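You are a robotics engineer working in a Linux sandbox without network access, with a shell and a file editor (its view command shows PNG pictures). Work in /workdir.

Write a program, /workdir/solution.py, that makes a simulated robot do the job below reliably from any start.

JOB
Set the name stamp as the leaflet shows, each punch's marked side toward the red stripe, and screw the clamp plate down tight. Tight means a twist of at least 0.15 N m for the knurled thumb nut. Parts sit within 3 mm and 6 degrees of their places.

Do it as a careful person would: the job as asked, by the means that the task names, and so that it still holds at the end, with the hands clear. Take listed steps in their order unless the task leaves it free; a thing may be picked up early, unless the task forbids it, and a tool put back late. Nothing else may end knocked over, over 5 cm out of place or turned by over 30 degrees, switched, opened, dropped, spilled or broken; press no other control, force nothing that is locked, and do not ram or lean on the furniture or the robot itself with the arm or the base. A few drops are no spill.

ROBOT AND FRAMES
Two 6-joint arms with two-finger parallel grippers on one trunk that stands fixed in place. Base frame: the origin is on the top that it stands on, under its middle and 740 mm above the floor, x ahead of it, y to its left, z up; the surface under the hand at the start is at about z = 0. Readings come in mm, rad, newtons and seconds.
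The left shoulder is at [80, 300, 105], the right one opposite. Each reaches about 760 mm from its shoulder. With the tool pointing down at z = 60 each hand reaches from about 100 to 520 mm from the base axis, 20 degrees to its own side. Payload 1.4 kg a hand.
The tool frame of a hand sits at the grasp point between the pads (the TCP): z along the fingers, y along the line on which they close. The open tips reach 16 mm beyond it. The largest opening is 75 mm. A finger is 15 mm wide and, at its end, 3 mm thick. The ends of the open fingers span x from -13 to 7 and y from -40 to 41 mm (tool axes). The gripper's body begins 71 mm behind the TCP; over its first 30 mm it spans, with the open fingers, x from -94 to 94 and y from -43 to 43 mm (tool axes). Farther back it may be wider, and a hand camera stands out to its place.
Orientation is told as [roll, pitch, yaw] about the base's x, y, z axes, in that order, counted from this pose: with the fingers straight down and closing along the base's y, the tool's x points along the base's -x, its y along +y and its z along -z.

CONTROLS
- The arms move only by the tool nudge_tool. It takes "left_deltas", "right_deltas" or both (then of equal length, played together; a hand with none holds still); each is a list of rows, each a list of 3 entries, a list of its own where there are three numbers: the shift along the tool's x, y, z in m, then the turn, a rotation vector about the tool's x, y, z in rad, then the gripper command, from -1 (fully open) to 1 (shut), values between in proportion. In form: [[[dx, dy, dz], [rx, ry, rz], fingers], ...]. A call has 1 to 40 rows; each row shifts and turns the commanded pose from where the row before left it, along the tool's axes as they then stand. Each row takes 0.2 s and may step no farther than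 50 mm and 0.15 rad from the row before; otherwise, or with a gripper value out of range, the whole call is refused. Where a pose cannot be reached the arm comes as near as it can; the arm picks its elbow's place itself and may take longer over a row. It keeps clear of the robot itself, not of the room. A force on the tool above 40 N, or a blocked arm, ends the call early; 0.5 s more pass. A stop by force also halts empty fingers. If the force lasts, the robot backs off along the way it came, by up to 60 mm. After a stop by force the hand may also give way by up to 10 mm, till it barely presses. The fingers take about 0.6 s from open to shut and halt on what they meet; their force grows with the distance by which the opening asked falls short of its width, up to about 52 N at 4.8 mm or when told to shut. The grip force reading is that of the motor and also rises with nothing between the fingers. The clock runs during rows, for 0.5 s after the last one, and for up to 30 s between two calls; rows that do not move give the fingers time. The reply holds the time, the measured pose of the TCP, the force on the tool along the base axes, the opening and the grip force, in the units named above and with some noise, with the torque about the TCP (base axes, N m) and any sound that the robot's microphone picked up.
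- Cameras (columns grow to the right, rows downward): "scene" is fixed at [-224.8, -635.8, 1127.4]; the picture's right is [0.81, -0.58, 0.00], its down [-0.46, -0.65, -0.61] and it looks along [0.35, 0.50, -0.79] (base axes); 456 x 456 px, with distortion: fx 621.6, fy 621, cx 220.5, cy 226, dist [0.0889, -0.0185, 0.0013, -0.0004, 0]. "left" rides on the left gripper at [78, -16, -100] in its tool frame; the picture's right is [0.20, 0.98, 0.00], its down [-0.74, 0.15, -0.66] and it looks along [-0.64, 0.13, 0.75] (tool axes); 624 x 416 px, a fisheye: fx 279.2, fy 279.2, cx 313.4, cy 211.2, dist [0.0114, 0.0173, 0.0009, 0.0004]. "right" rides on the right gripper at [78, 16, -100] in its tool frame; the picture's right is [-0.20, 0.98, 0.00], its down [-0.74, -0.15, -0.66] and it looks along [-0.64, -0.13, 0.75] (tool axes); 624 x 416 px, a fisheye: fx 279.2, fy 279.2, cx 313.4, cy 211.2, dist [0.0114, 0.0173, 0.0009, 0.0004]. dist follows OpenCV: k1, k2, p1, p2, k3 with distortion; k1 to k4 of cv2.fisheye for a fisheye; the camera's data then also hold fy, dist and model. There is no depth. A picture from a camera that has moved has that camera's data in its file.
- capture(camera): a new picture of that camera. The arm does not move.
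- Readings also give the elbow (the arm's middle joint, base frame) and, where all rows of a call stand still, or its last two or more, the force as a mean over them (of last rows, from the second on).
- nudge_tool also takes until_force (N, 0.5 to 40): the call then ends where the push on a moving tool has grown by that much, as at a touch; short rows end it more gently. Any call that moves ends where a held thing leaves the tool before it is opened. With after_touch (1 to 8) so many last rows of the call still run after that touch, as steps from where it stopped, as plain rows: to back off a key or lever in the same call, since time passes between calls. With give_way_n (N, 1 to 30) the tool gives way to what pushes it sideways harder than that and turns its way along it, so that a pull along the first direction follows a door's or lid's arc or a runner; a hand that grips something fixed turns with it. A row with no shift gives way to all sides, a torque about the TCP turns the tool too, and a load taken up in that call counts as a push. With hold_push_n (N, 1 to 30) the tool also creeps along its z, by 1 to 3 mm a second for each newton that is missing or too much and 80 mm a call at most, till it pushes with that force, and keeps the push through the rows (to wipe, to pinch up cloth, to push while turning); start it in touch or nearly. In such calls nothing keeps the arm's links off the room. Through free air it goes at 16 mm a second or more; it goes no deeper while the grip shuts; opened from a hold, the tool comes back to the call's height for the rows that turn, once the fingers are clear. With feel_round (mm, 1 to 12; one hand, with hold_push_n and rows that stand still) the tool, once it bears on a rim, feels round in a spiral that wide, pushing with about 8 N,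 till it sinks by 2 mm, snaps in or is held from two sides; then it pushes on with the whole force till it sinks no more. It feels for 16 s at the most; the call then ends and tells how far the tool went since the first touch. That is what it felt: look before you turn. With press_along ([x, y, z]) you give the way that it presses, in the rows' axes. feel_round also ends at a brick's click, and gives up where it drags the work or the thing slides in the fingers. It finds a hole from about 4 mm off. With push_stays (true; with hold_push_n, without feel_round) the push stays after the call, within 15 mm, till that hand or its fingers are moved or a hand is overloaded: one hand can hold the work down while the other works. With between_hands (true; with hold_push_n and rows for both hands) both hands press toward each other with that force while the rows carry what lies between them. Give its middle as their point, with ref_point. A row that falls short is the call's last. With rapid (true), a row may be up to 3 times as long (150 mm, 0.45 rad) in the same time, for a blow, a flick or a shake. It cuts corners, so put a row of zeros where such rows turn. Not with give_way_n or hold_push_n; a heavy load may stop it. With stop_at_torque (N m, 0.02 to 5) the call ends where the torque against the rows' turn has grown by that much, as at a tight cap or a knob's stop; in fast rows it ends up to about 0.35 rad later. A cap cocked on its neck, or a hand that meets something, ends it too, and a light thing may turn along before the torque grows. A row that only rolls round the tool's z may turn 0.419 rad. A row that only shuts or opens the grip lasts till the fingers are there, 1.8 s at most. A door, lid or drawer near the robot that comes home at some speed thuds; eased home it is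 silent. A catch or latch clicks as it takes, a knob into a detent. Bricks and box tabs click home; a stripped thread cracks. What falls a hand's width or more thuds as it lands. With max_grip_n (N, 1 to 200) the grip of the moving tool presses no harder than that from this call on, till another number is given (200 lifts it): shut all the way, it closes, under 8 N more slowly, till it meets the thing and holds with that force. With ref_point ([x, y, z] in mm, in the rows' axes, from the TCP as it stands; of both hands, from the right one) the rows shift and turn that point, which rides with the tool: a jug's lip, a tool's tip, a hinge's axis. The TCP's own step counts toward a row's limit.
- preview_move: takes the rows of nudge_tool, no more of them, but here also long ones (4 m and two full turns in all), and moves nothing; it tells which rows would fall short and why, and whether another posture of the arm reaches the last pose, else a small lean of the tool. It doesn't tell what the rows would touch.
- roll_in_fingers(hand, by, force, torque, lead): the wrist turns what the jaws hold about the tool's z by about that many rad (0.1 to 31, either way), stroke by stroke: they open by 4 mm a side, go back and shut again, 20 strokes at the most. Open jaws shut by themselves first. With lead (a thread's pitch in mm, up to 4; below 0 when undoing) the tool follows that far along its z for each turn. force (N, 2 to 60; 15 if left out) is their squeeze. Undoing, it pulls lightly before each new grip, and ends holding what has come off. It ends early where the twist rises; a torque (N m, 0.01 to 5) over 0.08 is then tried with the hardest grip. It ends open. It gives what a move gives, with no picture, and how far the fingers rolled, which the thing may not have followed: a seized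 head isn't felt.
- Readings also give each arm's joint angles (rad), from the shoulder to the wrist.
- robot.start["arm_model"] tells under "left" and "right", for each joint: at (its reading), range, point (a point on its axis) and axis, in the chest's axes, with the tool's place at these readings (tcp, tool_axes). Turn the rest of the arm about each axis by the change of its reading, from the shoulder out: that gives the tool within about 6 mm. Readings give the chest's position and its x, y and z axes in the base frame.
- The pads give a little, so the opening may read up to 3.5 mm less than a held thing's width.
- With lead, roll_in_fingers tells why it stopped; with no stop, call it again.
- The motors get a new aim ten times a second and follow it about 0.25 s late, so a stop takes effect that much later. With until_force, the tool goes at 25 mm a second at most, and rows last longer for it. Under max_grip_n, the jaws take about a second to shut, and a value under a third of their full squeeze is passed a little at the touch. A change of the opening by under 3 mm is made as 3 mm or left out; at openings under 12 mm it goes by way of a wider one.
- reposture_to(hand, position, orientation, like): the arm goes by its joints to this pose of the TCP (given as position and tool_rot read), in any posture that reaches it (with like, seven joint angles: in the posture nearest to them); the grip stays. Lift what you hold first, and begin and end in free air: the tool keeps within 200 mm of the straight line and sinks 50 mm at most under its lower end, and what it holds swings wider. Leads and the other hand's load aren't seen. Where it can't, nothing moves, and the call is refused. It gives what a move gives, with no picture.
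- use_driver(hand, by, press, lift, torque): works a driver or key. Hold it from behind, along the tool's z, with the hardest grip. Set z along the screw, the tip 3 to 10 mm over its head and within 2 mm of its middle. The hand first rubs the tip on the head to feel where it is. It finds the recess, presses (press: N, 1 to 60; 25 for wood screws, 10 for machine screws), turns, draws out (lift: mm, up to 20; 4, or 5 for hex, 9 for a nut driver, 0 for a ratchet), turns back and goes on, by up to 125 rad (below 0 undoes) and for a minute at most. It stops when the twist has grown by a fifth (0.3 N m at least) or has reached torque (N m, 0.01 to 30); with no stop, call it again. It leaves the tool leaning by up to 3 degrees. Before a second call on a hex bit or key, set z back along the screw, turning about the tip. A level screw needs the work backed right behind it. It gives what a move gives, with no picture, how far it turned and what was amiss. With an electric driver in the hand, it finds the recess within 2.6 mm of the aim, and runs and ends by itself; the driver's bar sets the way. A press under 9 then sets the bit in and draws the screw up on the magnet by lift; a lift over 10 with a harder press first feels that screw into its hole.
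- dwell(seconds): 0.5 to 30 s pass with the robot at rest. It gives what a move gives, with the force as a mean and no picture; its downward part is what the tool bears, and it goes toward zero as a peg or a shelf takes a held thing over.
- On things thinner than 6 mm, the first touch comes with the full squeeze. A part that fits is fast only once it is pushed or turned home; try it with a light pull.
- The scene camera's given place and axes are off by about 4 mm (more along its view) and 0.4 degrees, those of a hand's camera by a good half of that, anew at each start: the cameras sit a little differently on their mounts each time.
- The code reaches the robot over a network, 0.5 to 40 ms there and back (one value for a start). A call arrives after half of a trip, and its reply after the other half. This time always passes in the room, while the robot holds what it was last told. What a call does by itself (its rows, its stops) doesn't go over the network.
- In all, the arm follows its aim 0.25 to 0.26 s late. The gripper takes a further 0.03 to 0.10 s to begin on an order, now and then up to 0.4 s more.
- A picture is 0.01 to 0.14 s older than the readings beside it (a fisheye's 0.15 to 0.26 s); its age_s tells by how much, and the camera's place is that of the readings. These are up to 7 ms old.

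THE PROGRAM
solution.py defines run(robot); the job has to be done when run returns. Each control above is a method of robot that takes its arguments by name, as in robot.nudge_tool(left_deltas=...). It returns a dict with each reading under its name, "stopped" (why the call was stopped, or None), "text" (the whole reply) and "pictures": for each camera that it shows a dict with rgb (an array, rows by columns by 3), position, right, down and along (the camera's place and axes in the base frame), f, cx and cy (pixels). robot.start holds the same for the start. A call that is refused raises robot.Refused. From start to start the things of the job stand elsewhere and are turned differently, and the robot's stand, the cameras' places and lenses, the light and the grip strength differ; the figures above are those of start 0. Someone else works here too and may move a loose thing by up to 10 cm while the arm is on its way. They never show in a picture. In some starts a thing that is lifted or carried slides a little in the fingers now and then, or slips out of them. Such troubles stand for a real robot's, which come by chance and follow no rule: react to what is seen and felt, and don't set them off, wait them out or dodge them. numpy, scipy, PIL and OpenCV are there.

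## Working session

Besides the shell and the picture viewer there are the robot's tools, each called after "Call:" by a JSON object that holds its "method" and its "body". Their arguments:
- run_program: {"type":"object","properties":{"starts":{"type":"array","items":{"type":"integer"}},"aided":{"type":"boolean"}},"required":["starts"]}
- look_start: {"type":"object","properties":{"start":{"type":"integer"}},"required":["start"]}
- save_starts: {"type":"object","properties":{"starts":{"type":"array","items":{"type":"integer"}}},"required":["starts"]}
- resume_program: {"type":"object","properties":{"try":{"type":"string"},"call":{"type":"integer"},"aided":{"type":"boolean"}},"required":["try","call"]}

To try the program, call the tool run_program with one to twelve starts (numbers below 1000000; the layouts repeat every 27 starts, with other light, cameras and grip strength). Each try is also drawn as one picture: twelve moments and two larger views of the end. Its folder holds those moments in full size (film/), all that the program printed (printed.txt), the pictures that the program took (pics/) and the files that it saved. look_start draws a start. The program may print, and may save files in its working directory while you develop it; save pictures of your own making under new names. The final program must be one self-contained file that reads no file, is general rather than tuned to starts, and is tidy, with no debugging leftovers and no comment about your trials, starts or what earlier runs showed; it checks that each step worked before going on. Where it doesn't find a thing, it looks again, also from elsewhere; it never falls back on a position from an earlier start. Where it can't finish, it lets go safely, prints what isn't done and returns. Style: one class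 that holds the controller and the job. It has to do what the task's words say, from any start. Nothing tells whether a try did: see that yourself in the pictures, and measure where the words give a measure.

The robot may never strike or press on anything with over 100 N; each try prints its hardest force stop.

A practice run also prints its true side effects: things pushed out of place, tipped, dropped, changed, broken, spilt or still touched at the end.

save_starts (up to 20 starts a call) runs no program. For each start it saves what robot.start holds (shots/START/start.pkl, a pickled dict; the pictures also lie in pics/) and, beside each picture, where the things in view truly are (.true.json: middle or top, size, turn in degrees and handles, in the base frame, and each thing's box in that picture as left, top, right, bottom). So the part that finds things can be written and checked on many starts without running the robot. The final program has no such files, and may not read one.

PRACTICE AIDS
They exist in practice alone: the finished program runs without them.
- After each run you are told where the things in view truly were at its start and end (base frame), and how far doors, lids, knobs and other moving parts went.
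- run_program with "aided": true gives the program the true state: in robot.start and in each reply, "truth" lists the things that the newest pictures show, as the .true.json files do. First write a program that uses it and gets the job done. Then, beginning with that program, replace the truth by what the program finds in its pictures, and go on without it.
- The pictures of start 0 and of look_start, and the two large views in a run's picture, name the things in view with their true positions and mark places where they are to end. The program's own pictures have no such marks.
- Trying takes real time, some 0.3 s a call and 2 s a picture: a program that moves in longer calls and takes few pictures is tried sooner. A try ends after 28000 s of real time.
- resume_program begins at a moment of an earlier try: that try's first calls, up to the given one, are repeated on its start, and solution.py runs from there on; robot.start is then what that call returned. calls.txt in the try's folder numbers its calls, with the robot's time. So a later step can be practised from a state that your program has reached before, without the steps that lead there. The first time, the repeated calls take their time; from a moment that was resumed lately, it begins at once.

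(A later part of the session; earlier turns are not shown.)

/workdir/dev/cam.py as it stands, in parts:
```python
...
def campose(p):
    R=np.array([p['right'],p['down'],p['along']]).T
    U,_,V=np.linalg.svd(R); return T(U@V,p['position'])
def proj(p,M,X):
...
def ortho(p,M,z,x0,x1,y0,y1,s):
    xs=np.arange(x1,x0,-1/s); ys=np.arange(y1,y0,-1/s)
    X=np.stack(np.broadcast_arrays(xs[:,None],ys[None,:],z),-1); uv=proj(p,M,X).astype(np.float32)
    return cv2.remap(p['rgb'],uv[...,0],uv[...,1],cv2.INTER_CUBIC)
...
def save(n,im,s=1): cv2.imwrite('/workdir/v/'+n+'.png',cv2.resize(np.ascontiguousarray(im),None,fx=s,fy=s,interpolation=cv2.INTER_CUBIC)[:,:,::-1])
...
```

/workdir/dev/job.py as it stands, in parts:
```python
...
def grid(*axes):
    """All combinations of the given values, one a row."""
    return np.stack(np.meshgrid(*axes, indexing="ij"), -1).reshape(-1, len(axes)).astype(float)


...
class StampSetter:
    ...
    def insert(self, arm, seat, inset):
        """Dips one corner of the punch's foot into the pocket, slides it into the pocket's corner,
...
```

Call:
{"method": "run_program", "body": {"starts": [200,201,202,203,204,205,206,207,208]}}

```text
start 200: the program ran to its end; ended at 1240 s after 637 calls; force stops 0; side effects: none; picture: runs/037_start200/film.png
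truly, at the start (base frame, mm): letter punch middle [145.0, -215.0, 8.0], turned -103.0 degrees; letter punch middle [336.0, 217.0, 25.0], turned 15.0 degrees; letter punch middle [206.0, 91.0, 25.0], turned 153.0 degrees; letter punch middle [341.0, 252.0, 25.0], turned 168.0 degrees; letter punch middle [188.0, -145.0, 25.0], turned 146.0 degrees; letter punch middle [437.0, -1.0, 25.0], turned -106.0 degrees; letter punch middle [431.0, -269.0, 25.0], turned -179.0 degrees; letter punch middle [348.0, 407.0, 25.0], turned -115.0 degrees; letter punch middle [453.0, -83.0, 25.0], turned 175.0 degrees; letter punch middle [262.0, 384.0, 25.0], turned -19.0 degrees; letter punch middle [452.0, 67.0, 25.0], turned 74.0 degrees; letter punch middle [232.0, -286.0, 25.0], turned -135.0 degrees; letter punch middle [498.0, 110.0, 25.0], turned 9.0 degrees; clamp plate middle [260.0, 50.0, 22.0], turned -90.0 degrees; knurled thumb nut middle [501.0, 51.0, 14.0], turned 52.0 degrees; knurled thumb nut middle [486.0, -19.0, 14.0], turned 7.0 degrees
truly, at the end (base frame, mm): letter punch middle [390.0, -16.0, 31.0], turned -90.0 degrees; letter punch middle [390.0, 3.0, 31.0], turned -90.0 degrees; letter punch middle [390.0, 22.0, 31.0], turned -90.0 degrees; letter punch middle [360.0, 32.0, 31.0], turned -90.0 degrees; letter punch middle [390.0, 60.0, 31.0], turned -90.0 degrees; letter punch middle [361.0, 70.0, 31.0], turned -90.0 degrees; letter punch middle [390.0, 98.0, 31.0], turned -90.0 degrees; letter punch middle [391.0, 117.0, 31.0], turned -90.0 degrees; letter punch middle [360.0, 13.0, 31.0], turned -90.0 degrees; letter punch middle [390.0, 41.0, 31.0], turned -90.0 degrees; letter punch middle [360.0, 50.0, 31.0], turned -90.0 degrees; letter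 punch middle [361.0, 88.0, 31.0], turned -91.0 degrees; letter punch middle [390.0, 79.0, 31.0], turned -90.0 degrees; clamp plate middle [376.0, 51.0, 30.0], turned -90.0 degrees; knurled thumb nut middle [375.0, -62.0, 38.0], turned 122.0 degrees; knurled thumb nut middle [376.0, 162.0, 38.0], turned 66.0 degrees
Trouble with punch 5 of line 1: the punch has slid in the fingers.

start 201: the program ran to its end; ended at 1059 s after 557 calls; force stops 0; side effects: none; picture: runs/037_start201/film.png
truly, at the start (base frame, mm): letter punch middle [143.0, -161.0, 25.0], turned -23.0 degrees; letter punch middle [261.0, 16.0, 25.0], turned -29.0 degrees; letter punch middle [115.0, 24.0, 16.0], turned -31.0 degrees; letter punch middle [390.0, 270.0, 25.0], turned 34.0 degrees; letter punch middle [152.0, -198.0, 25.0], turned -75.0 degrees; letter punch middle [385.0, -5.0, 25.0], turned 28.0 degrees; letter punch middle [350.0, -292.0, 25.0], turned 14.0 degrees; letter punch middle [443.0, 285.0, 25.0], turned 137.0 degrees; letter punch middle [314.0, -164.0, 25.0], turned 7.0 degrees; letter punch middle [149.0, 92.0, 25.0], turned -126.0 degrees; letter punch middle [435.0, 158.0, 25.0], turned 90.0 degrees; letter punch middle [232.0, -285.0, 25.0], turned 32.0 degrees; letter punch middle [398.0, 70.0, 25.0], turned -30.0 degrees; clamp plate middle [210.0, 50.0, 22.0], turned -90.0 degrees; knurled thumb nut middle [402.0, 219.0, 14.0], turned -79.0 degrees; knurled thumb nut middle [426.0, -23.0, 14.0], turned 173.0 degrees
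truly, at the end (base frame, mm): letter punch middle [339.0, -16.0, 31.0], turned -90.0 degrees; letter punch middle [339.0, 3.0, 31.0], turned -90.0 degrees; letter punch middle [339.0, 22.0, 31.0], turned -89.0 degrees; letter punch middle [310.0, 31.0, 31.0], turned -90.0 degrees; letter punch middle [339.0, 60.0, 31.0], turned -90.0 degrees; letter punch middle [310.0, 69.0, 31.0], turned -90.0 degrees; letter punch middle [340.0, 98.0, 31.0], turned -90.0 degrees; letter punch middle [310.0, 50.0, 31.0], turned -90.0 degrees; letter punch middle [309.0, 13.0, 31.0], turned -90.0 degrees; letter punch middle [339.0, 41.0, 31.0], turned -90.0 degrees; letter punch middle [340.0, 117.0, 31.0], turned -90.0 degrees; letter punch middle [310.0, 88.0, 31.0], turned -90.0 degrees; letter punch middle [340.0, 79.0, 31.0], turned -90.0 degrees; clamp plate middle [324.0, 51.0, 30.0], turned -90.0 degrees; knurled thumb nut middle [325.0, 162.0, 38.0], turned 107.0 degrees; knurled thumb nut middle [324.0, -62.0, 38.0], turned 16.0 degrees

start 202: the program ran to its end; ended at 1173 s after 629 calls; force stops 0; side effects: none; picture: runs/037_start202/film.png
truly, at the start (base frame, mm): letter punch middle [237.0, -168.0, 25.0], turned 51.0 degrees; letter punch middle [256.0, 148.0, 25.0], turned -82.0 degrees; letter punch middle [140.0, 109.0, 25.0], turned 144.0 degrees; letter punch middle [395.0, 115.0, 25.0], turned -152.0 degrees; letter punch middle [113.0, 40.0, 16.0], turned -57.0 degrees; letter punch middle [384.0, 186.0, 25.0], turned -31.0 degrees; letter punch middle [405.0, -297.0, 25.0], turned -56.0 degrees; letter punch middle [269.0, 290.0, 25.0], turned -150.0 degrees; letter punch middle [424.0, -70.0, 25.0], turned 129.0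 degrees; letter punch middle [167.0, 211.0, 25.0], turned -157.0 degrees; letter punch middle [451.0, 124.0, 25.0], turned -102.0 degrees; letter punch middle [105.0, -30.0, 8.0], turned -97.0 degrees; letter punch middle [378.0, -25.0, 25.0], turned 177.0 degrees; clamp plate middle [210.0, 0.0, 22.0], turned -90.0 degrees; knurled thumb nut middle [450.0, 52.0, 14.0], turned 10.0 degrees; knurled thumb nut middle [439.0, -228.0, 14.0], turned -101.0 degrees
truly, at the end (base frame, mm): letter punch middle [340.0, -28.0, 31.0], turned -90.0 degrees; letter punch middle [340.0, -9.0, 31.0], turned -90.0 degrees; letter punch middle [341.0, 67.0, 31.0], turned -90.0 degrees; letter punch middle [310.0, 19.0, 31.0], turned -90.0 degrees; letter punch middle [340.0, 48.0, 31.0], turned -90.0 degrees; letter punch middle [310.0, 1.0, 31.0], turned -91.0 degrees; letter punch middle [310.0, -38.0, 31.0], turned -90.0 degrees; letter punch middle [310.0, -18.0, 31.0], turned -90.0 degrees; letter punch middle [340.0, 10.0, 31.0], turned -90.0 degrees; letter punch middle [311.0, 39.0, 31.0], turned -90.0 degrees; letter punch middle [340.0, 29.0, 31.0], turned -90.0 degrees; clamp plate middle [325.0, 1.0, 30.0], turned -90.0 degrees; knurled thumb nut middle [326.0, 112.0, 38.0], turned -64.0 degrees; knurled thumb nut middle [325.0, -112.0, 38.0], turned 108.0 degrees; spare punch middle [276.0, -276.0, 25.0], turned -85.0 degrees; spare punch middle [276.0, -228.0, 25.0], turned -93.0 degrees

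start 203: the program ran to its end; ended at 1520 s after 792 calls; force stops 0; side effects: none; picture: runs/037_start203/film.png
truly, at the start (base frame, mm): letter punch middle [102.0, -179.0, 8.0], turned 69.0 degrees; letter punch middle [375.0, 191.0, 25.0], turned 150.0 degrees; letter punch middle [93.0, 130.0, 8.0], turned -134.0 degrees; letter punch middle [376.0, 233.0, 25.0], turned -172.0 degrees; letter punch middle [169.0, -242.0, 25.0], turned -65.0 degrees; letter punch middle [391.0, 74.0, 25.0], turned -170.0 degrees; letter punch middle [361.0, -343.0, 25.0], turned 134.0 degrees; letter punch middle [269.0, 315.0, 25.0], turned 81.0 degrees; letter punch middle [265.0, 30.0, 25.0], turned 116.0 degrees; letter punch middle [105.0, 191.0, 8.0], turned 76.0 degrees; letter punch middle [418.0, 209.0, 25.0], turned 16.0 degrees; letter punch middle [101.0, -105.0, 8.0], turned -91.0 degrees; letter punch middle [427.0, -126.0, 25.0], turned 115.0 degrees; clamp plate middle [210.0, 0.0, 22.0], turned -90.0 degrees; knurled thumb nut middle [442.0, 140.0, 14.0], turned 154.0 degrees; knurled thumb nut middle [429.0, -200.0, 14.0], turned 86.0 degrees
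truly, at the end (base frame, mm): letter punch middle [339.0, -66.0, 31.0], turned -90.0 degrees; letter punch middle [339.0, -47.0, 31.0], turned -90.0 degrees; letter punch middle [339.0, -29.0, 31.0], turned -90.0 degrees; letter punch middle [310.0, -19.0, 31.0], turned -90.0 degrees; letter punch middle [309.0, 0.0, 31.0], turned -89.0 degrees; letter punch middle [309.0, 38.0, 31.0], turned -90.0 degrees; letter punch middle [339.0, 48.0, 31.0], turned -90.0 degrees; letter punch middle [339.0, 9.0, 31.0], turned -90.0 degrees; letter punch middle [309.0, -38.0, 31.0], turned -90.0 degrees; letter punch middle [339.0, -9.0, 31.0], turned -90.0 degrees; letter punch middle [339.0, 66.0, 31.0], turned -90.0 degrees; letter punch middle [339.0, 29.0, 31.0], turned -89.0 degrees; letter punch middle [309.0, 19.0, 31.0], turned -89.0 degrees; clamp plate middle [325.0, 1.0, 30.0], turned -90.0 degrees; knurled thumb nut middle [325.0, 112.0, 38.0], turned 145.0 degrees; knurled thumb nut middle [325.0, -112.0, 38.0], turned -66.0 degrees

start 204: the program ran to its end; ended at 1335 s after 726 calls; force stops 0; side effects: none; picture: runs/037_start204/film.png
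truly, at the start (base frame, mm): letter punch middle [226.0, -211.0, 25.0], turned -122.0 degrees; letter punch middle [497.0, 178.0, 25.0], turned 152.0 degrees; letter punch middle [186.0, 227.0, 25.0], turned 98.0 degrees; letter punch middle [478.0, 87.0, 25.0], turned 159.0 degrees; letter punch middle [237.0, -305.0, 25.0], turned -104.0 degrees; letter punch middle [301.0, 216.0, 25.0], turned -5.0 degrees; letter punch middle [388.0, -319.0, 25.0], turned 7.0 degrees; letter punch middle [394.0, 308.0, 25.0], turned -144.0 degrees; letter punch middle [317.0, 28.0, 25.0], turned 55.0 degrees; letter punch middle [210.0, 326.0, 25.0], turned 24.0 degrees; letter punch middle [462.0, 213.0, 25.0], turned 61.0 degrees; letter punch middle [498.0, -131.0, 25.0], turned -175.0 degrees; clamp plate middle [260.0, 50.0, 22.0], turned -90.0 degrees; knurled thumb nut middle [443.0, 21.0, 14.0], turned 66.0 degrees; knurled thumb nut middle [436.0, 123.0, 14.0], turned -11.0 degrees; spare punch middle [326.0, -226.0, 25.0], turned -85.0 degrees
truly, at the end (base frame, mm): letter punch middle [390.0, -16.0, 31.0], turned -90.0 degrees; letter punch middle [390.0, 3.0, 31.0], turned -89.0 degrees; letter punch middle [390.0, 22.0, 31.0], turned -89.0 degrees; letter punch middle [390.0, 41.0, 31.0], turned -89.0 degrees; letter punch middle [390.0, 117.0, 31.0], turned -90.0 degrees; letter punch middle [390.0, 79.0, 31.0], turned -91.0 degrees; letter punch middle [390.0, 98.0, 31.0], turned -90.0 degrees; letter punch middle [360.0, 51.0, 31.0], turned -90.0 degrees; letter punch middle [360.0, 12.0, 31.0], turned -90.0 degrees; letter punch middle [360.0, 32.0, 31.0], turned -90.0 degrees; letter punch middle [390.0, 60.0, 31.0], turned -91.0 degrees; letter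 punch middle [360.0, 88.0, 31.0], turned -90.0 degrees; letter punch middle [360.0, 69.0, 31.0], turned -90.0 degrees; clamp plate middle [375.0, 51.0, 30.0], turned -90.0 degrees; knurled thumb nut middle [375.0, -62.0, 38.0], turned 139.0 degrees; knurled thumb nut middle [375.0, 162.0, 38.0], turned -16.0 degrees
Trouble with punch 5 of line 2: the hand does not get down to the punch.
Trouble with punch 5 of line 2: the hand does not get down to the punch.

start 205: the program ran to its end; ended at 1129 s after 612 calls; force stops 0; side effects: none; picture: runs/037_start205/film.png
truly, at the start (base frame, mm): letter punch middle [233.0, -216.0, 25.0], turned -122.0 degrees; letter punch middle [315.0, 195.0, 25.0], turned -152.0 degrees; letter punch middle [170.0, 299.0, 16.0], turned 118.0 degrees; letter punch middle [460.0, 190.0, 25.0], turned 32.0 degrees; letter punch middle [173.0, 99.0, 16.0], turned -89.0 degrees; letter punch middle [464.0, 86.0, 25.0], turned -1.0 degrees; letter punch middle [467.0, -282.0, 25.0], turned 167.0 degrees; letter punch middle [378.0, 293.0, 25.0], turned 145.0 degrees; letter punch middle [449.0, -32.0, 25.0], turned -14.0 degrees; letter punch middle [211.0, 337.0, 25.0], turned 96.0 degrees; letter punch middle [466.0, 121.0, 25.0], turned 114.0 degrees; letter punch middle [167.0, 61.0, 16.0], turned -4.0 degrees; letter punch middle [498.0, 20.0, 25.0], turned 71.0 degrees; clamp plate middle [260.0, 50.0, 22.0], turned -90.0 degrees; knurled thumb nut middle [421.0, 239.0, 14.0], turned 7.0 degrees; knurled thumb nut middle [489.0, -150.0, 14.0], turned -3.0 degrees
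truly, at the end (base frame, mm): letter punch middle [390.0, 3.0, 31.0], turned -89.0 degrees; letter punch middle [390.0, 22.0, 31.0], turned -89.0 degrees; letter punch middle [390.0, 41.0, 31.0], turned -90.0 degrees; letter punch middle [389.0, 60.0, 31.0], turned -90.0 degrees; letter punch middle [390.0, 79.0, 31.0], turned -91.0 degrees; letter punch middle [389.0, 98.0, 31.0], turned -89.0 degrees; letter punch middle [390.0, 117.0, 31.0], turned -90.0 degrees; letter punch middle [360.0, 12.0, 31.0], turned -90.0 degrees; letter punch middle [360.0, 31.0, 31.0], turned -90.0 degrees; letter punch middle [359.0, 50.0, 31.0], turned -89.0 degrees; letter punch middle [360.0, 69.0, 31.0], turned -89.0 degrees; letter punch middle [359.0, 88.0, 31.0], turned -89.0 degrees; clamp plate middle [374.0, 51.0, 30.0], turned -90.0 degrees; knurled thumb nut middle [375.0, 162.0, 38.0], turned -11.0 degrees; spare punch middle [326.0, -226.0, 25.0], turned -85.0 degrees; spare punch middle [326.0, -178.0, 25.0], turned -93.0 degrees

start 206: the program ran to its end; ended at 1280 s after 674 calls; force stops 0; side effects: none; picture: runs/037_start206/film.png
truly, at the start (base frame, mm): letter punch middle [218.0, -415.0, 25.0], turned -34.0 degrees; letter punch middle [395.0, 89.0, 25.0], turned -147.0 degrees; letter punch middle [154.0, -55.0, 25.0], turned 23.0 degrees; letter punch middle [279.0, 103.0, 25.0], turned 2.0 degrees; letter punch middle [149.0, -311.0, 25.0], turned 69.0 degrees; letter punch middle [396.0, 49.0, 25.0], turned 64.0 degrees; letter punch middle [385.0, -303.0, 25.0], turned -122.0 degrees; letter punch middle [431.0, 246.0, 25.0], turned -51.0 degrees; letter punch middle [446.0, -243.0, 25.0], turned 80.0 degrees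; letter punch middle [152.0, 213.0, 25.0], turned 65.0 degrees; letter punch middle [446.0, -91.0, 25.0], turned -31.0 degrees; letter punch middle [189.0, -361.0, 25.0], turned -51.0 degrees; letter punch middle [389.0, -189.0, 25.0], turned 124.0 degrees; clamp plate middle [210.0, -50.0, 22.0], turned -90.0 degrees; knurled thumb nut middle [459.0, 97.0, 12.0], turned 63.0 degrees; knurled thumb nut middle [371.0, -246.0, 14.0], turned 3.0 degrees
truly, at the end (base frame, mm): letter punch middle [340.0, -116.0, 31.0], turned -90.0 degrees; letter punch middle [340.0, -97.0, 31.0], turned -91.0 degrees; letter punch middle [340.0, -78.0, 31.0], turned -90.0 degrees; letter punch middle [340.0, -59.0, 31.0], turned -89.0 degrees; letter punch middle [310.0, -50.0, 31.0], turned -90.0 degrees; letter punch middle [340.0, -21.0, 31.0], turned -90.0 degrees; letter punch middle [340.0, -2.0, 31.0], turned -90.0 degrees; letter punch middle [340.0, -41.0, 31.0], turned -90.0 degrees; letter punch middle [310.0, -88.0, 31.0], turned -90.0 degrees; letter punch middle [310.0, -69.0, 31.0], turned -91.0 degrees; letter punch middle [340.0, 16.0, 31.0], turned -90.0 degrees; letter punch middle [310.0, -31.0, 31.0], turned -90.0 degrees; letter punch middle [310.0, -12.0, 31.0], turned -90.0 degrees; clamp plate middle [325.0, -50.0, 30.0], turned -90.0 degrees; knurled thumb nut middle [325.0, -162.0, 38.0], turned 52.0 degrees; knurled thumb nut middle [325.0, 62.0, 38.0], turned -134.0 degrees
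Trouble with punch 6 of line 1: stopped in row 8 (right hand): the held thing left the tool; the commanded pose is now the measured one.

start 207: the program ran to its end; ended at 1337 s after 695 calls; force stops 0; side effects: none; picture: runs/037_start207/film.png
truly, at the start (base frame, mm): letter punch middle [137.0, -28.0, 25.0], turned -22.0 degrees; letter punch middle [399.0, 230.0, 25.0], turned 77.0 degrees; letter punch middle [113.0, 15.0, 16.0], turned -3.0 degrees; letter punch middle [434.0, 149.0, 25.0], turned -32.0 degrees; letter punch middle [168.0, -299.0, 25.0], turned 52.0 degrees; letter punch middle [406.0, -11.0, 25.0], turned 77.0 degrees; letter punch middle [277.0, -348.0, 25.0], turned 169.0 degrees; letter punch middle [274.0, 366.0, 25.0], turned -114.0 degrees; letter punch middle [417.0, -86.0, 25.0], turned 49.0 degrees; letter punch middle [154.0, 252.0, 25.0], turned -76.0 degrees; letter punch middle [404.0, 192.0, 25.0], turned 115.0 degrees; letter punch middle [187.0, -155.0, 25.0], turned -20.0 degrees; letter punch middle [266.0, -143.0, 25.0], turned 45.0 degrees; clamp plate middle [210.0, 0.0, 22.0], turned -90.0 degrees; knurled thumb nut middle [313.0, 229.0, 14.0], turned -97.0 degrees; knurled thumb nut middle [459.0, 20.0, 12.0], turned 57.0 degrees
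truly, at the end (base frame, mm): letter punch middle [340.0, -66.0, 31.0], turned -90.0 degrees; letter punch middle [340.0, -47.0, 31.0], turned -90.0 degrees; letter punch middle [340.0, -28.0, 31.0], turned -91.0 degrees; letter punch middle [340.0, -9.0, 31.0], turned -90.0 degrees; letter punch middle [310.0, 0.0, 31.0], turned -90.0 degrees; letter punch middle [310.0, 39.0, 31.0], turned -90.0 degrees; letter punch middle [340.0, 48.0, 31.0], turned -90.0 degrees; letter punch middle [340.0, 10.0, 31.0], turned -90.0 degrees; letter punch middle [310.0, -37.0, 31.0], turned -90.0 degrees; letter punch middle [310.0, -18.0, 31.0], turned -91.0 degrees; letter punch middle [340.0, 67.0, 31.0], turned -90.0 degrees; letter punch middle [310.0, 20.0, 31.0], turned -91.0 degrees; letter punch middle [340.0, 29.0, 31.0], turned -90.0 degrees; clamp plate middle [325.0, 1.0, 30.0], turned -90.0 degrees; knurled thumb nut middle [325.0, 113.0, 38.0], turned 2.0 degrees; knurled thumb nut middle [325.0, -111.0, 38.0], turned -145.0 degrees
Trouble with the right nut: the nut was missed by the fingers.

start 208: the program ran to its end; ended at 1287 s after 680 calls; force stops 0; side effects: none; picture: runs/037_start208/film.png
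truly, at the start (base frame, mm): letter punch middle [113.0, -165.0, 16.0], turned 71.0 degrees; letter punch middle [289.0, 57.0, 25.0], turned -92.0 degrees; letter punch middle [105.0, -63.0, 8.0], turned 92.0 degrees; letter punch middle [250.0, 86.0, 25.0], turned 3.0 degrees; letter punch middle [178.0, -434.0, 25.0], turned -9.0 degrees; letter punch middle [378.0, 54.0, 25.0], turned -38.0 degrees; letter punch middle [383.0, -373.0, 25.0], turned -14.0 degrees; letter punch middle [380.0, 142.0, 25.0], turned -67.0 degrees; letter punch middle [432.0, -122.0, 25.0], turned 139.0 degrees; letter punch middle [160.0, 226.0, 25.0], turned 168.0 degrees; letter punch middle [395.0, -36.0, 25.0], turned -105.0 degrees; letter punch middle [166.0, -382.0, 25.0], turned -87.0 degrees; letter punch middle [420.0, -81.0, 25.0], turned 136.0 degrees; clamp plate middle [210.0, -100.0, 22.0], turned -90.0 degrees; knurled thumb nut middle [435.0, 17.0, 14.0], turned 73.0 degrees; knurled thumb nut middle [447.0, -235.0, 14.0], turned 172.0 degrees
truly, at the end (base frame, mm): letter punch middle [340.0, -166.0, 31.0], turned -90.0 degrees; letter punch middle [340.0, -147.0, 31.0], turned -90.0 degrees; letter punch middle [340.0, -128.0, 31.0], turned -89.0 degrees; letter punch middle [339.0, -110.0, 31.0], turned -90.0 degrees; letter punch middle [309.0, -100.0, 31.0], turned -91.0 degrees; letter punch middle [309.0, -81.0, 31.0], turned -90.0 degrees; letter punch middle [339.0, -52.0, 31.0], turned -90.0 degrees; letter punch middle [339.0, -33.0, 31.0], turned -90.0 degrees; letter punch middle [310.0, -138.0, 31.0], turned -90.0 degrees; letter punch middle [310.0, -119.0, 31.0], turned -91.0 degrees; letter punch middle [340.0, -90.0, 31.0], turned -90.0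 degrees; letter punch middle [309.0, -62.0, 31.0], turned -90.0 degrees; letter punch middle [339.0, -71.0, 31.0], turned -90.0 degrees; clamp plate middle [324.0, -100.0, 30.0], turned -90.0 degrees; knurled thumb nut middle [325.0, -212.0, 38.0], turned -155.0 degrees; knurled thumb nut middle [325.0, 12.0, 38.0], turned 39.0 degrees
Trouble with punch 8 of line 1: the punch has slid in the fingers.
```

View /workdir/runs/037_start205/film.png

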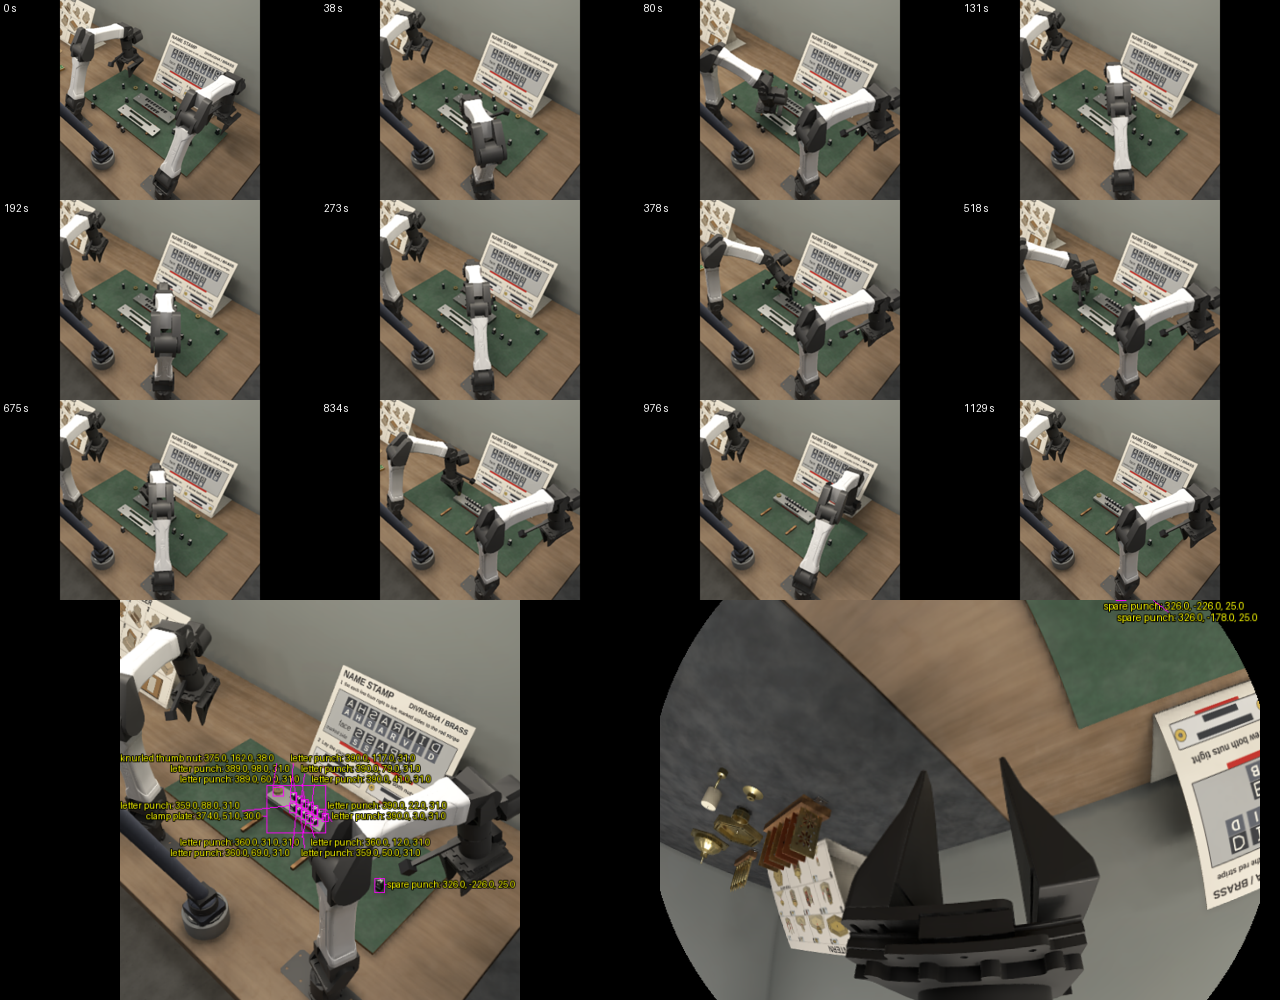

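View /workdir/runs/037_start202/film.png

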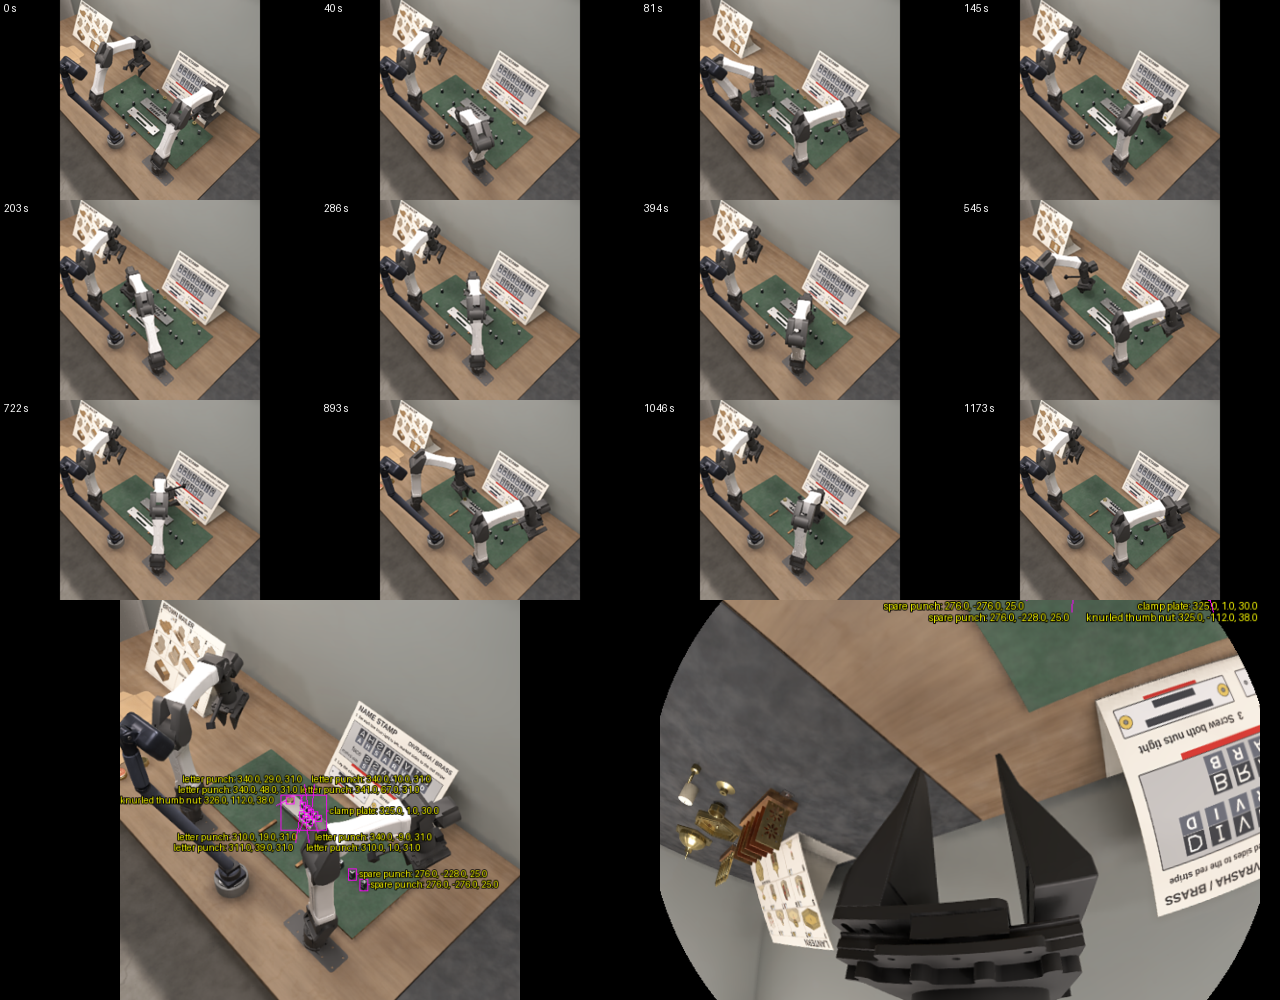

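```bash
cd /workdir && ls runs/037_start205/ runs/037_start205/film; ls runs/037_start205/pics | tail -12; cat runs/037_start205/printed.txt; tail -12 runs/037_start205/calls.txt; cat dev/cam.py | head -40
```

```text
runs/037_start205/:
calls.txt
film
film.png
pics
printed.txt
solution.py

runs/037_start205/film:
00_0s.png
01_38s.png
02_80s.png
03_131s.png
04_192s.png
05_273s.png
06_378s.png
07_518s.png
08_675s.png
09_834s.png
10_976s.png
11_1129s.png
504_left.json
504_left.png
510_left.json
510_left.png
521_left.json
521_left.png
586_right.json
586_right.png
593_right.json
593_right.png
603_right.json
603_right.png
601 1111.3 s nudge_tool
602 1112.4 s nudge_tool
603 1113.2 s reposture_to
604 1114.3 s nudge_tool
605 1115.2 s nudge_tool
606 1116.4 s nudge_tool
607 1117.9 s nudge_tool
608 1119.0 s nudge_tool
609 1120.8 s nudge_tool
610 1126.4 s nudge_tool
611 1127.1 s reposture_to
612 1128.5 s nudge_tool
import numpy as np, cv2, pickle
from kin import *
def campose(p):
    R=np.array([p['right'],p['down'],p['along']]).T
    U,_,V=np.linalg.svd(R); return T(U@V,p['position'])
def proj(p,M,X):
    c=(np.asarray(X,float)-M[:3,3])@M[:3,:3]; d=p['dist']
    if p['model']=='fisheye':
        r=np.hypot(c[...,0],c[...,1])+1e-9; th=np.arctan2(r,c[...,2]); t2=th*th
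        k=th*(1+t2*(d[0]+t2*(d[1]+t2*(d[2]+t2*d[3]))))/r
        x,y=c[...,0]*k,c[...,1]*k
    else:
        a,b=c[...,0]/c[...,2],c[...,1]/c[...,2]; r2=a*a+b*b; k=1+r2*(d[0]+r2*(d[1]+r2*d[4]))
        x=a*k+2*d[2]*a*b+d[3]*(r2+2*a*a); y=b*k+d[2]*(r2+2*b*b)+2*d[3]*a*b
    return np.stack([p['f']*x+p['cx'],p['fy']*y+p['cy']],-1)
def ortho(p,M,z,x0,x1,y0,y1,s):
    xs=np.arange(x1,x0,-1/s); ys=np.arange(y1,y0,-1/s)
    X=np.stack(np.broadcast_arrays(xs[:,None],ys[None,:],z),-1); uv=proj(p,M,X).astype(np.float32)
    return cv2.remap(p['rgb'],uv[...,0],uv[...,1],cv2.INTER_CUBIC)
def pics(run):
    return [(c,r['pictures'][c],last,r.get('truth')) for k,c,r,last in pickle.load(open(run+'/log.pkl','rb')) if k=='pic']
def save(n,im,s=1): cv2.imwrite('/workdir/v/'+n+'.png',cv2.resize(np.ascontiguousarray(im),None,fx=s,fy=s,interpolation=cv2.INTER_CUBIC)[:,:,::-1])
def grid(ims,n):
    ims=list(ims)+[np.zeros_like(ims[0])]*(-len(ims)%n)
    return np.vstack([np.hstack(ims[i:i+n]) for i in range(0,len(ims),n)])
```

```bash
cd /workdir && cat > dev/proof.py <<'EOF'
import sys,glob,json; sys.path.insert(0,'/workdir/dev')
import numpy as np,cv2,cam
from PIL import Image
def load(f):
    p=json.load(open(f[:-4]+'.json')); p['rgb']=np.array(Image.open(f).convert('RGB')); return p
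tiles=[]
for a in sys.argv[2:]:
    s,x,y=map(int,a.split(','))
    d=glob.glob('/workdir/runs/%s_start%d'%(sys.argv[1],s))[0]
    fs=sorted(glob.glob(d+'/pics/*.png'),key=lambda f:int(f.split('/')[-1].split('_')[0]))
    ps=[load(f) for f in fs[-22:] if 'scene' not in f]
    def worth(p):
        M=cam.campose(p); P=np.array([[x+15,y-75,47],[x+15,y+75,47],[x-15,y,47]]); uv=cam.proj(p,M,P)
        ok=(uv>15).all()&(uv<(609,400)).all(); sight=M[:3,3]-P; dist=np.linalg.norm(sight,axis=1)
        return ok*(sight[:,2]/dist**2).min()
    best=sorted(ps,key=worth)[::-1][:1]+[ps[-1]]
    for p in best:
        im=cam.ortho(p,cam.campose(p),45,x-55,x+55,y-145,y+145,1.6); im=(255*(im/255.)**.75).astype(np.uint8)
        cv2.putText(im,str(s),(3,14),0,.5,(255,255,0),1); tiles.append(im)
cam.save('a',cam.grid(tiles,4))
EOF
python3 dev/proof.py 037 200,375,50 201,325,50 202,325,0 203,325,0 204,375,50 205,375,50 206,325,-50 207,325,0 208,325,-100
```

```text
(no output)
```

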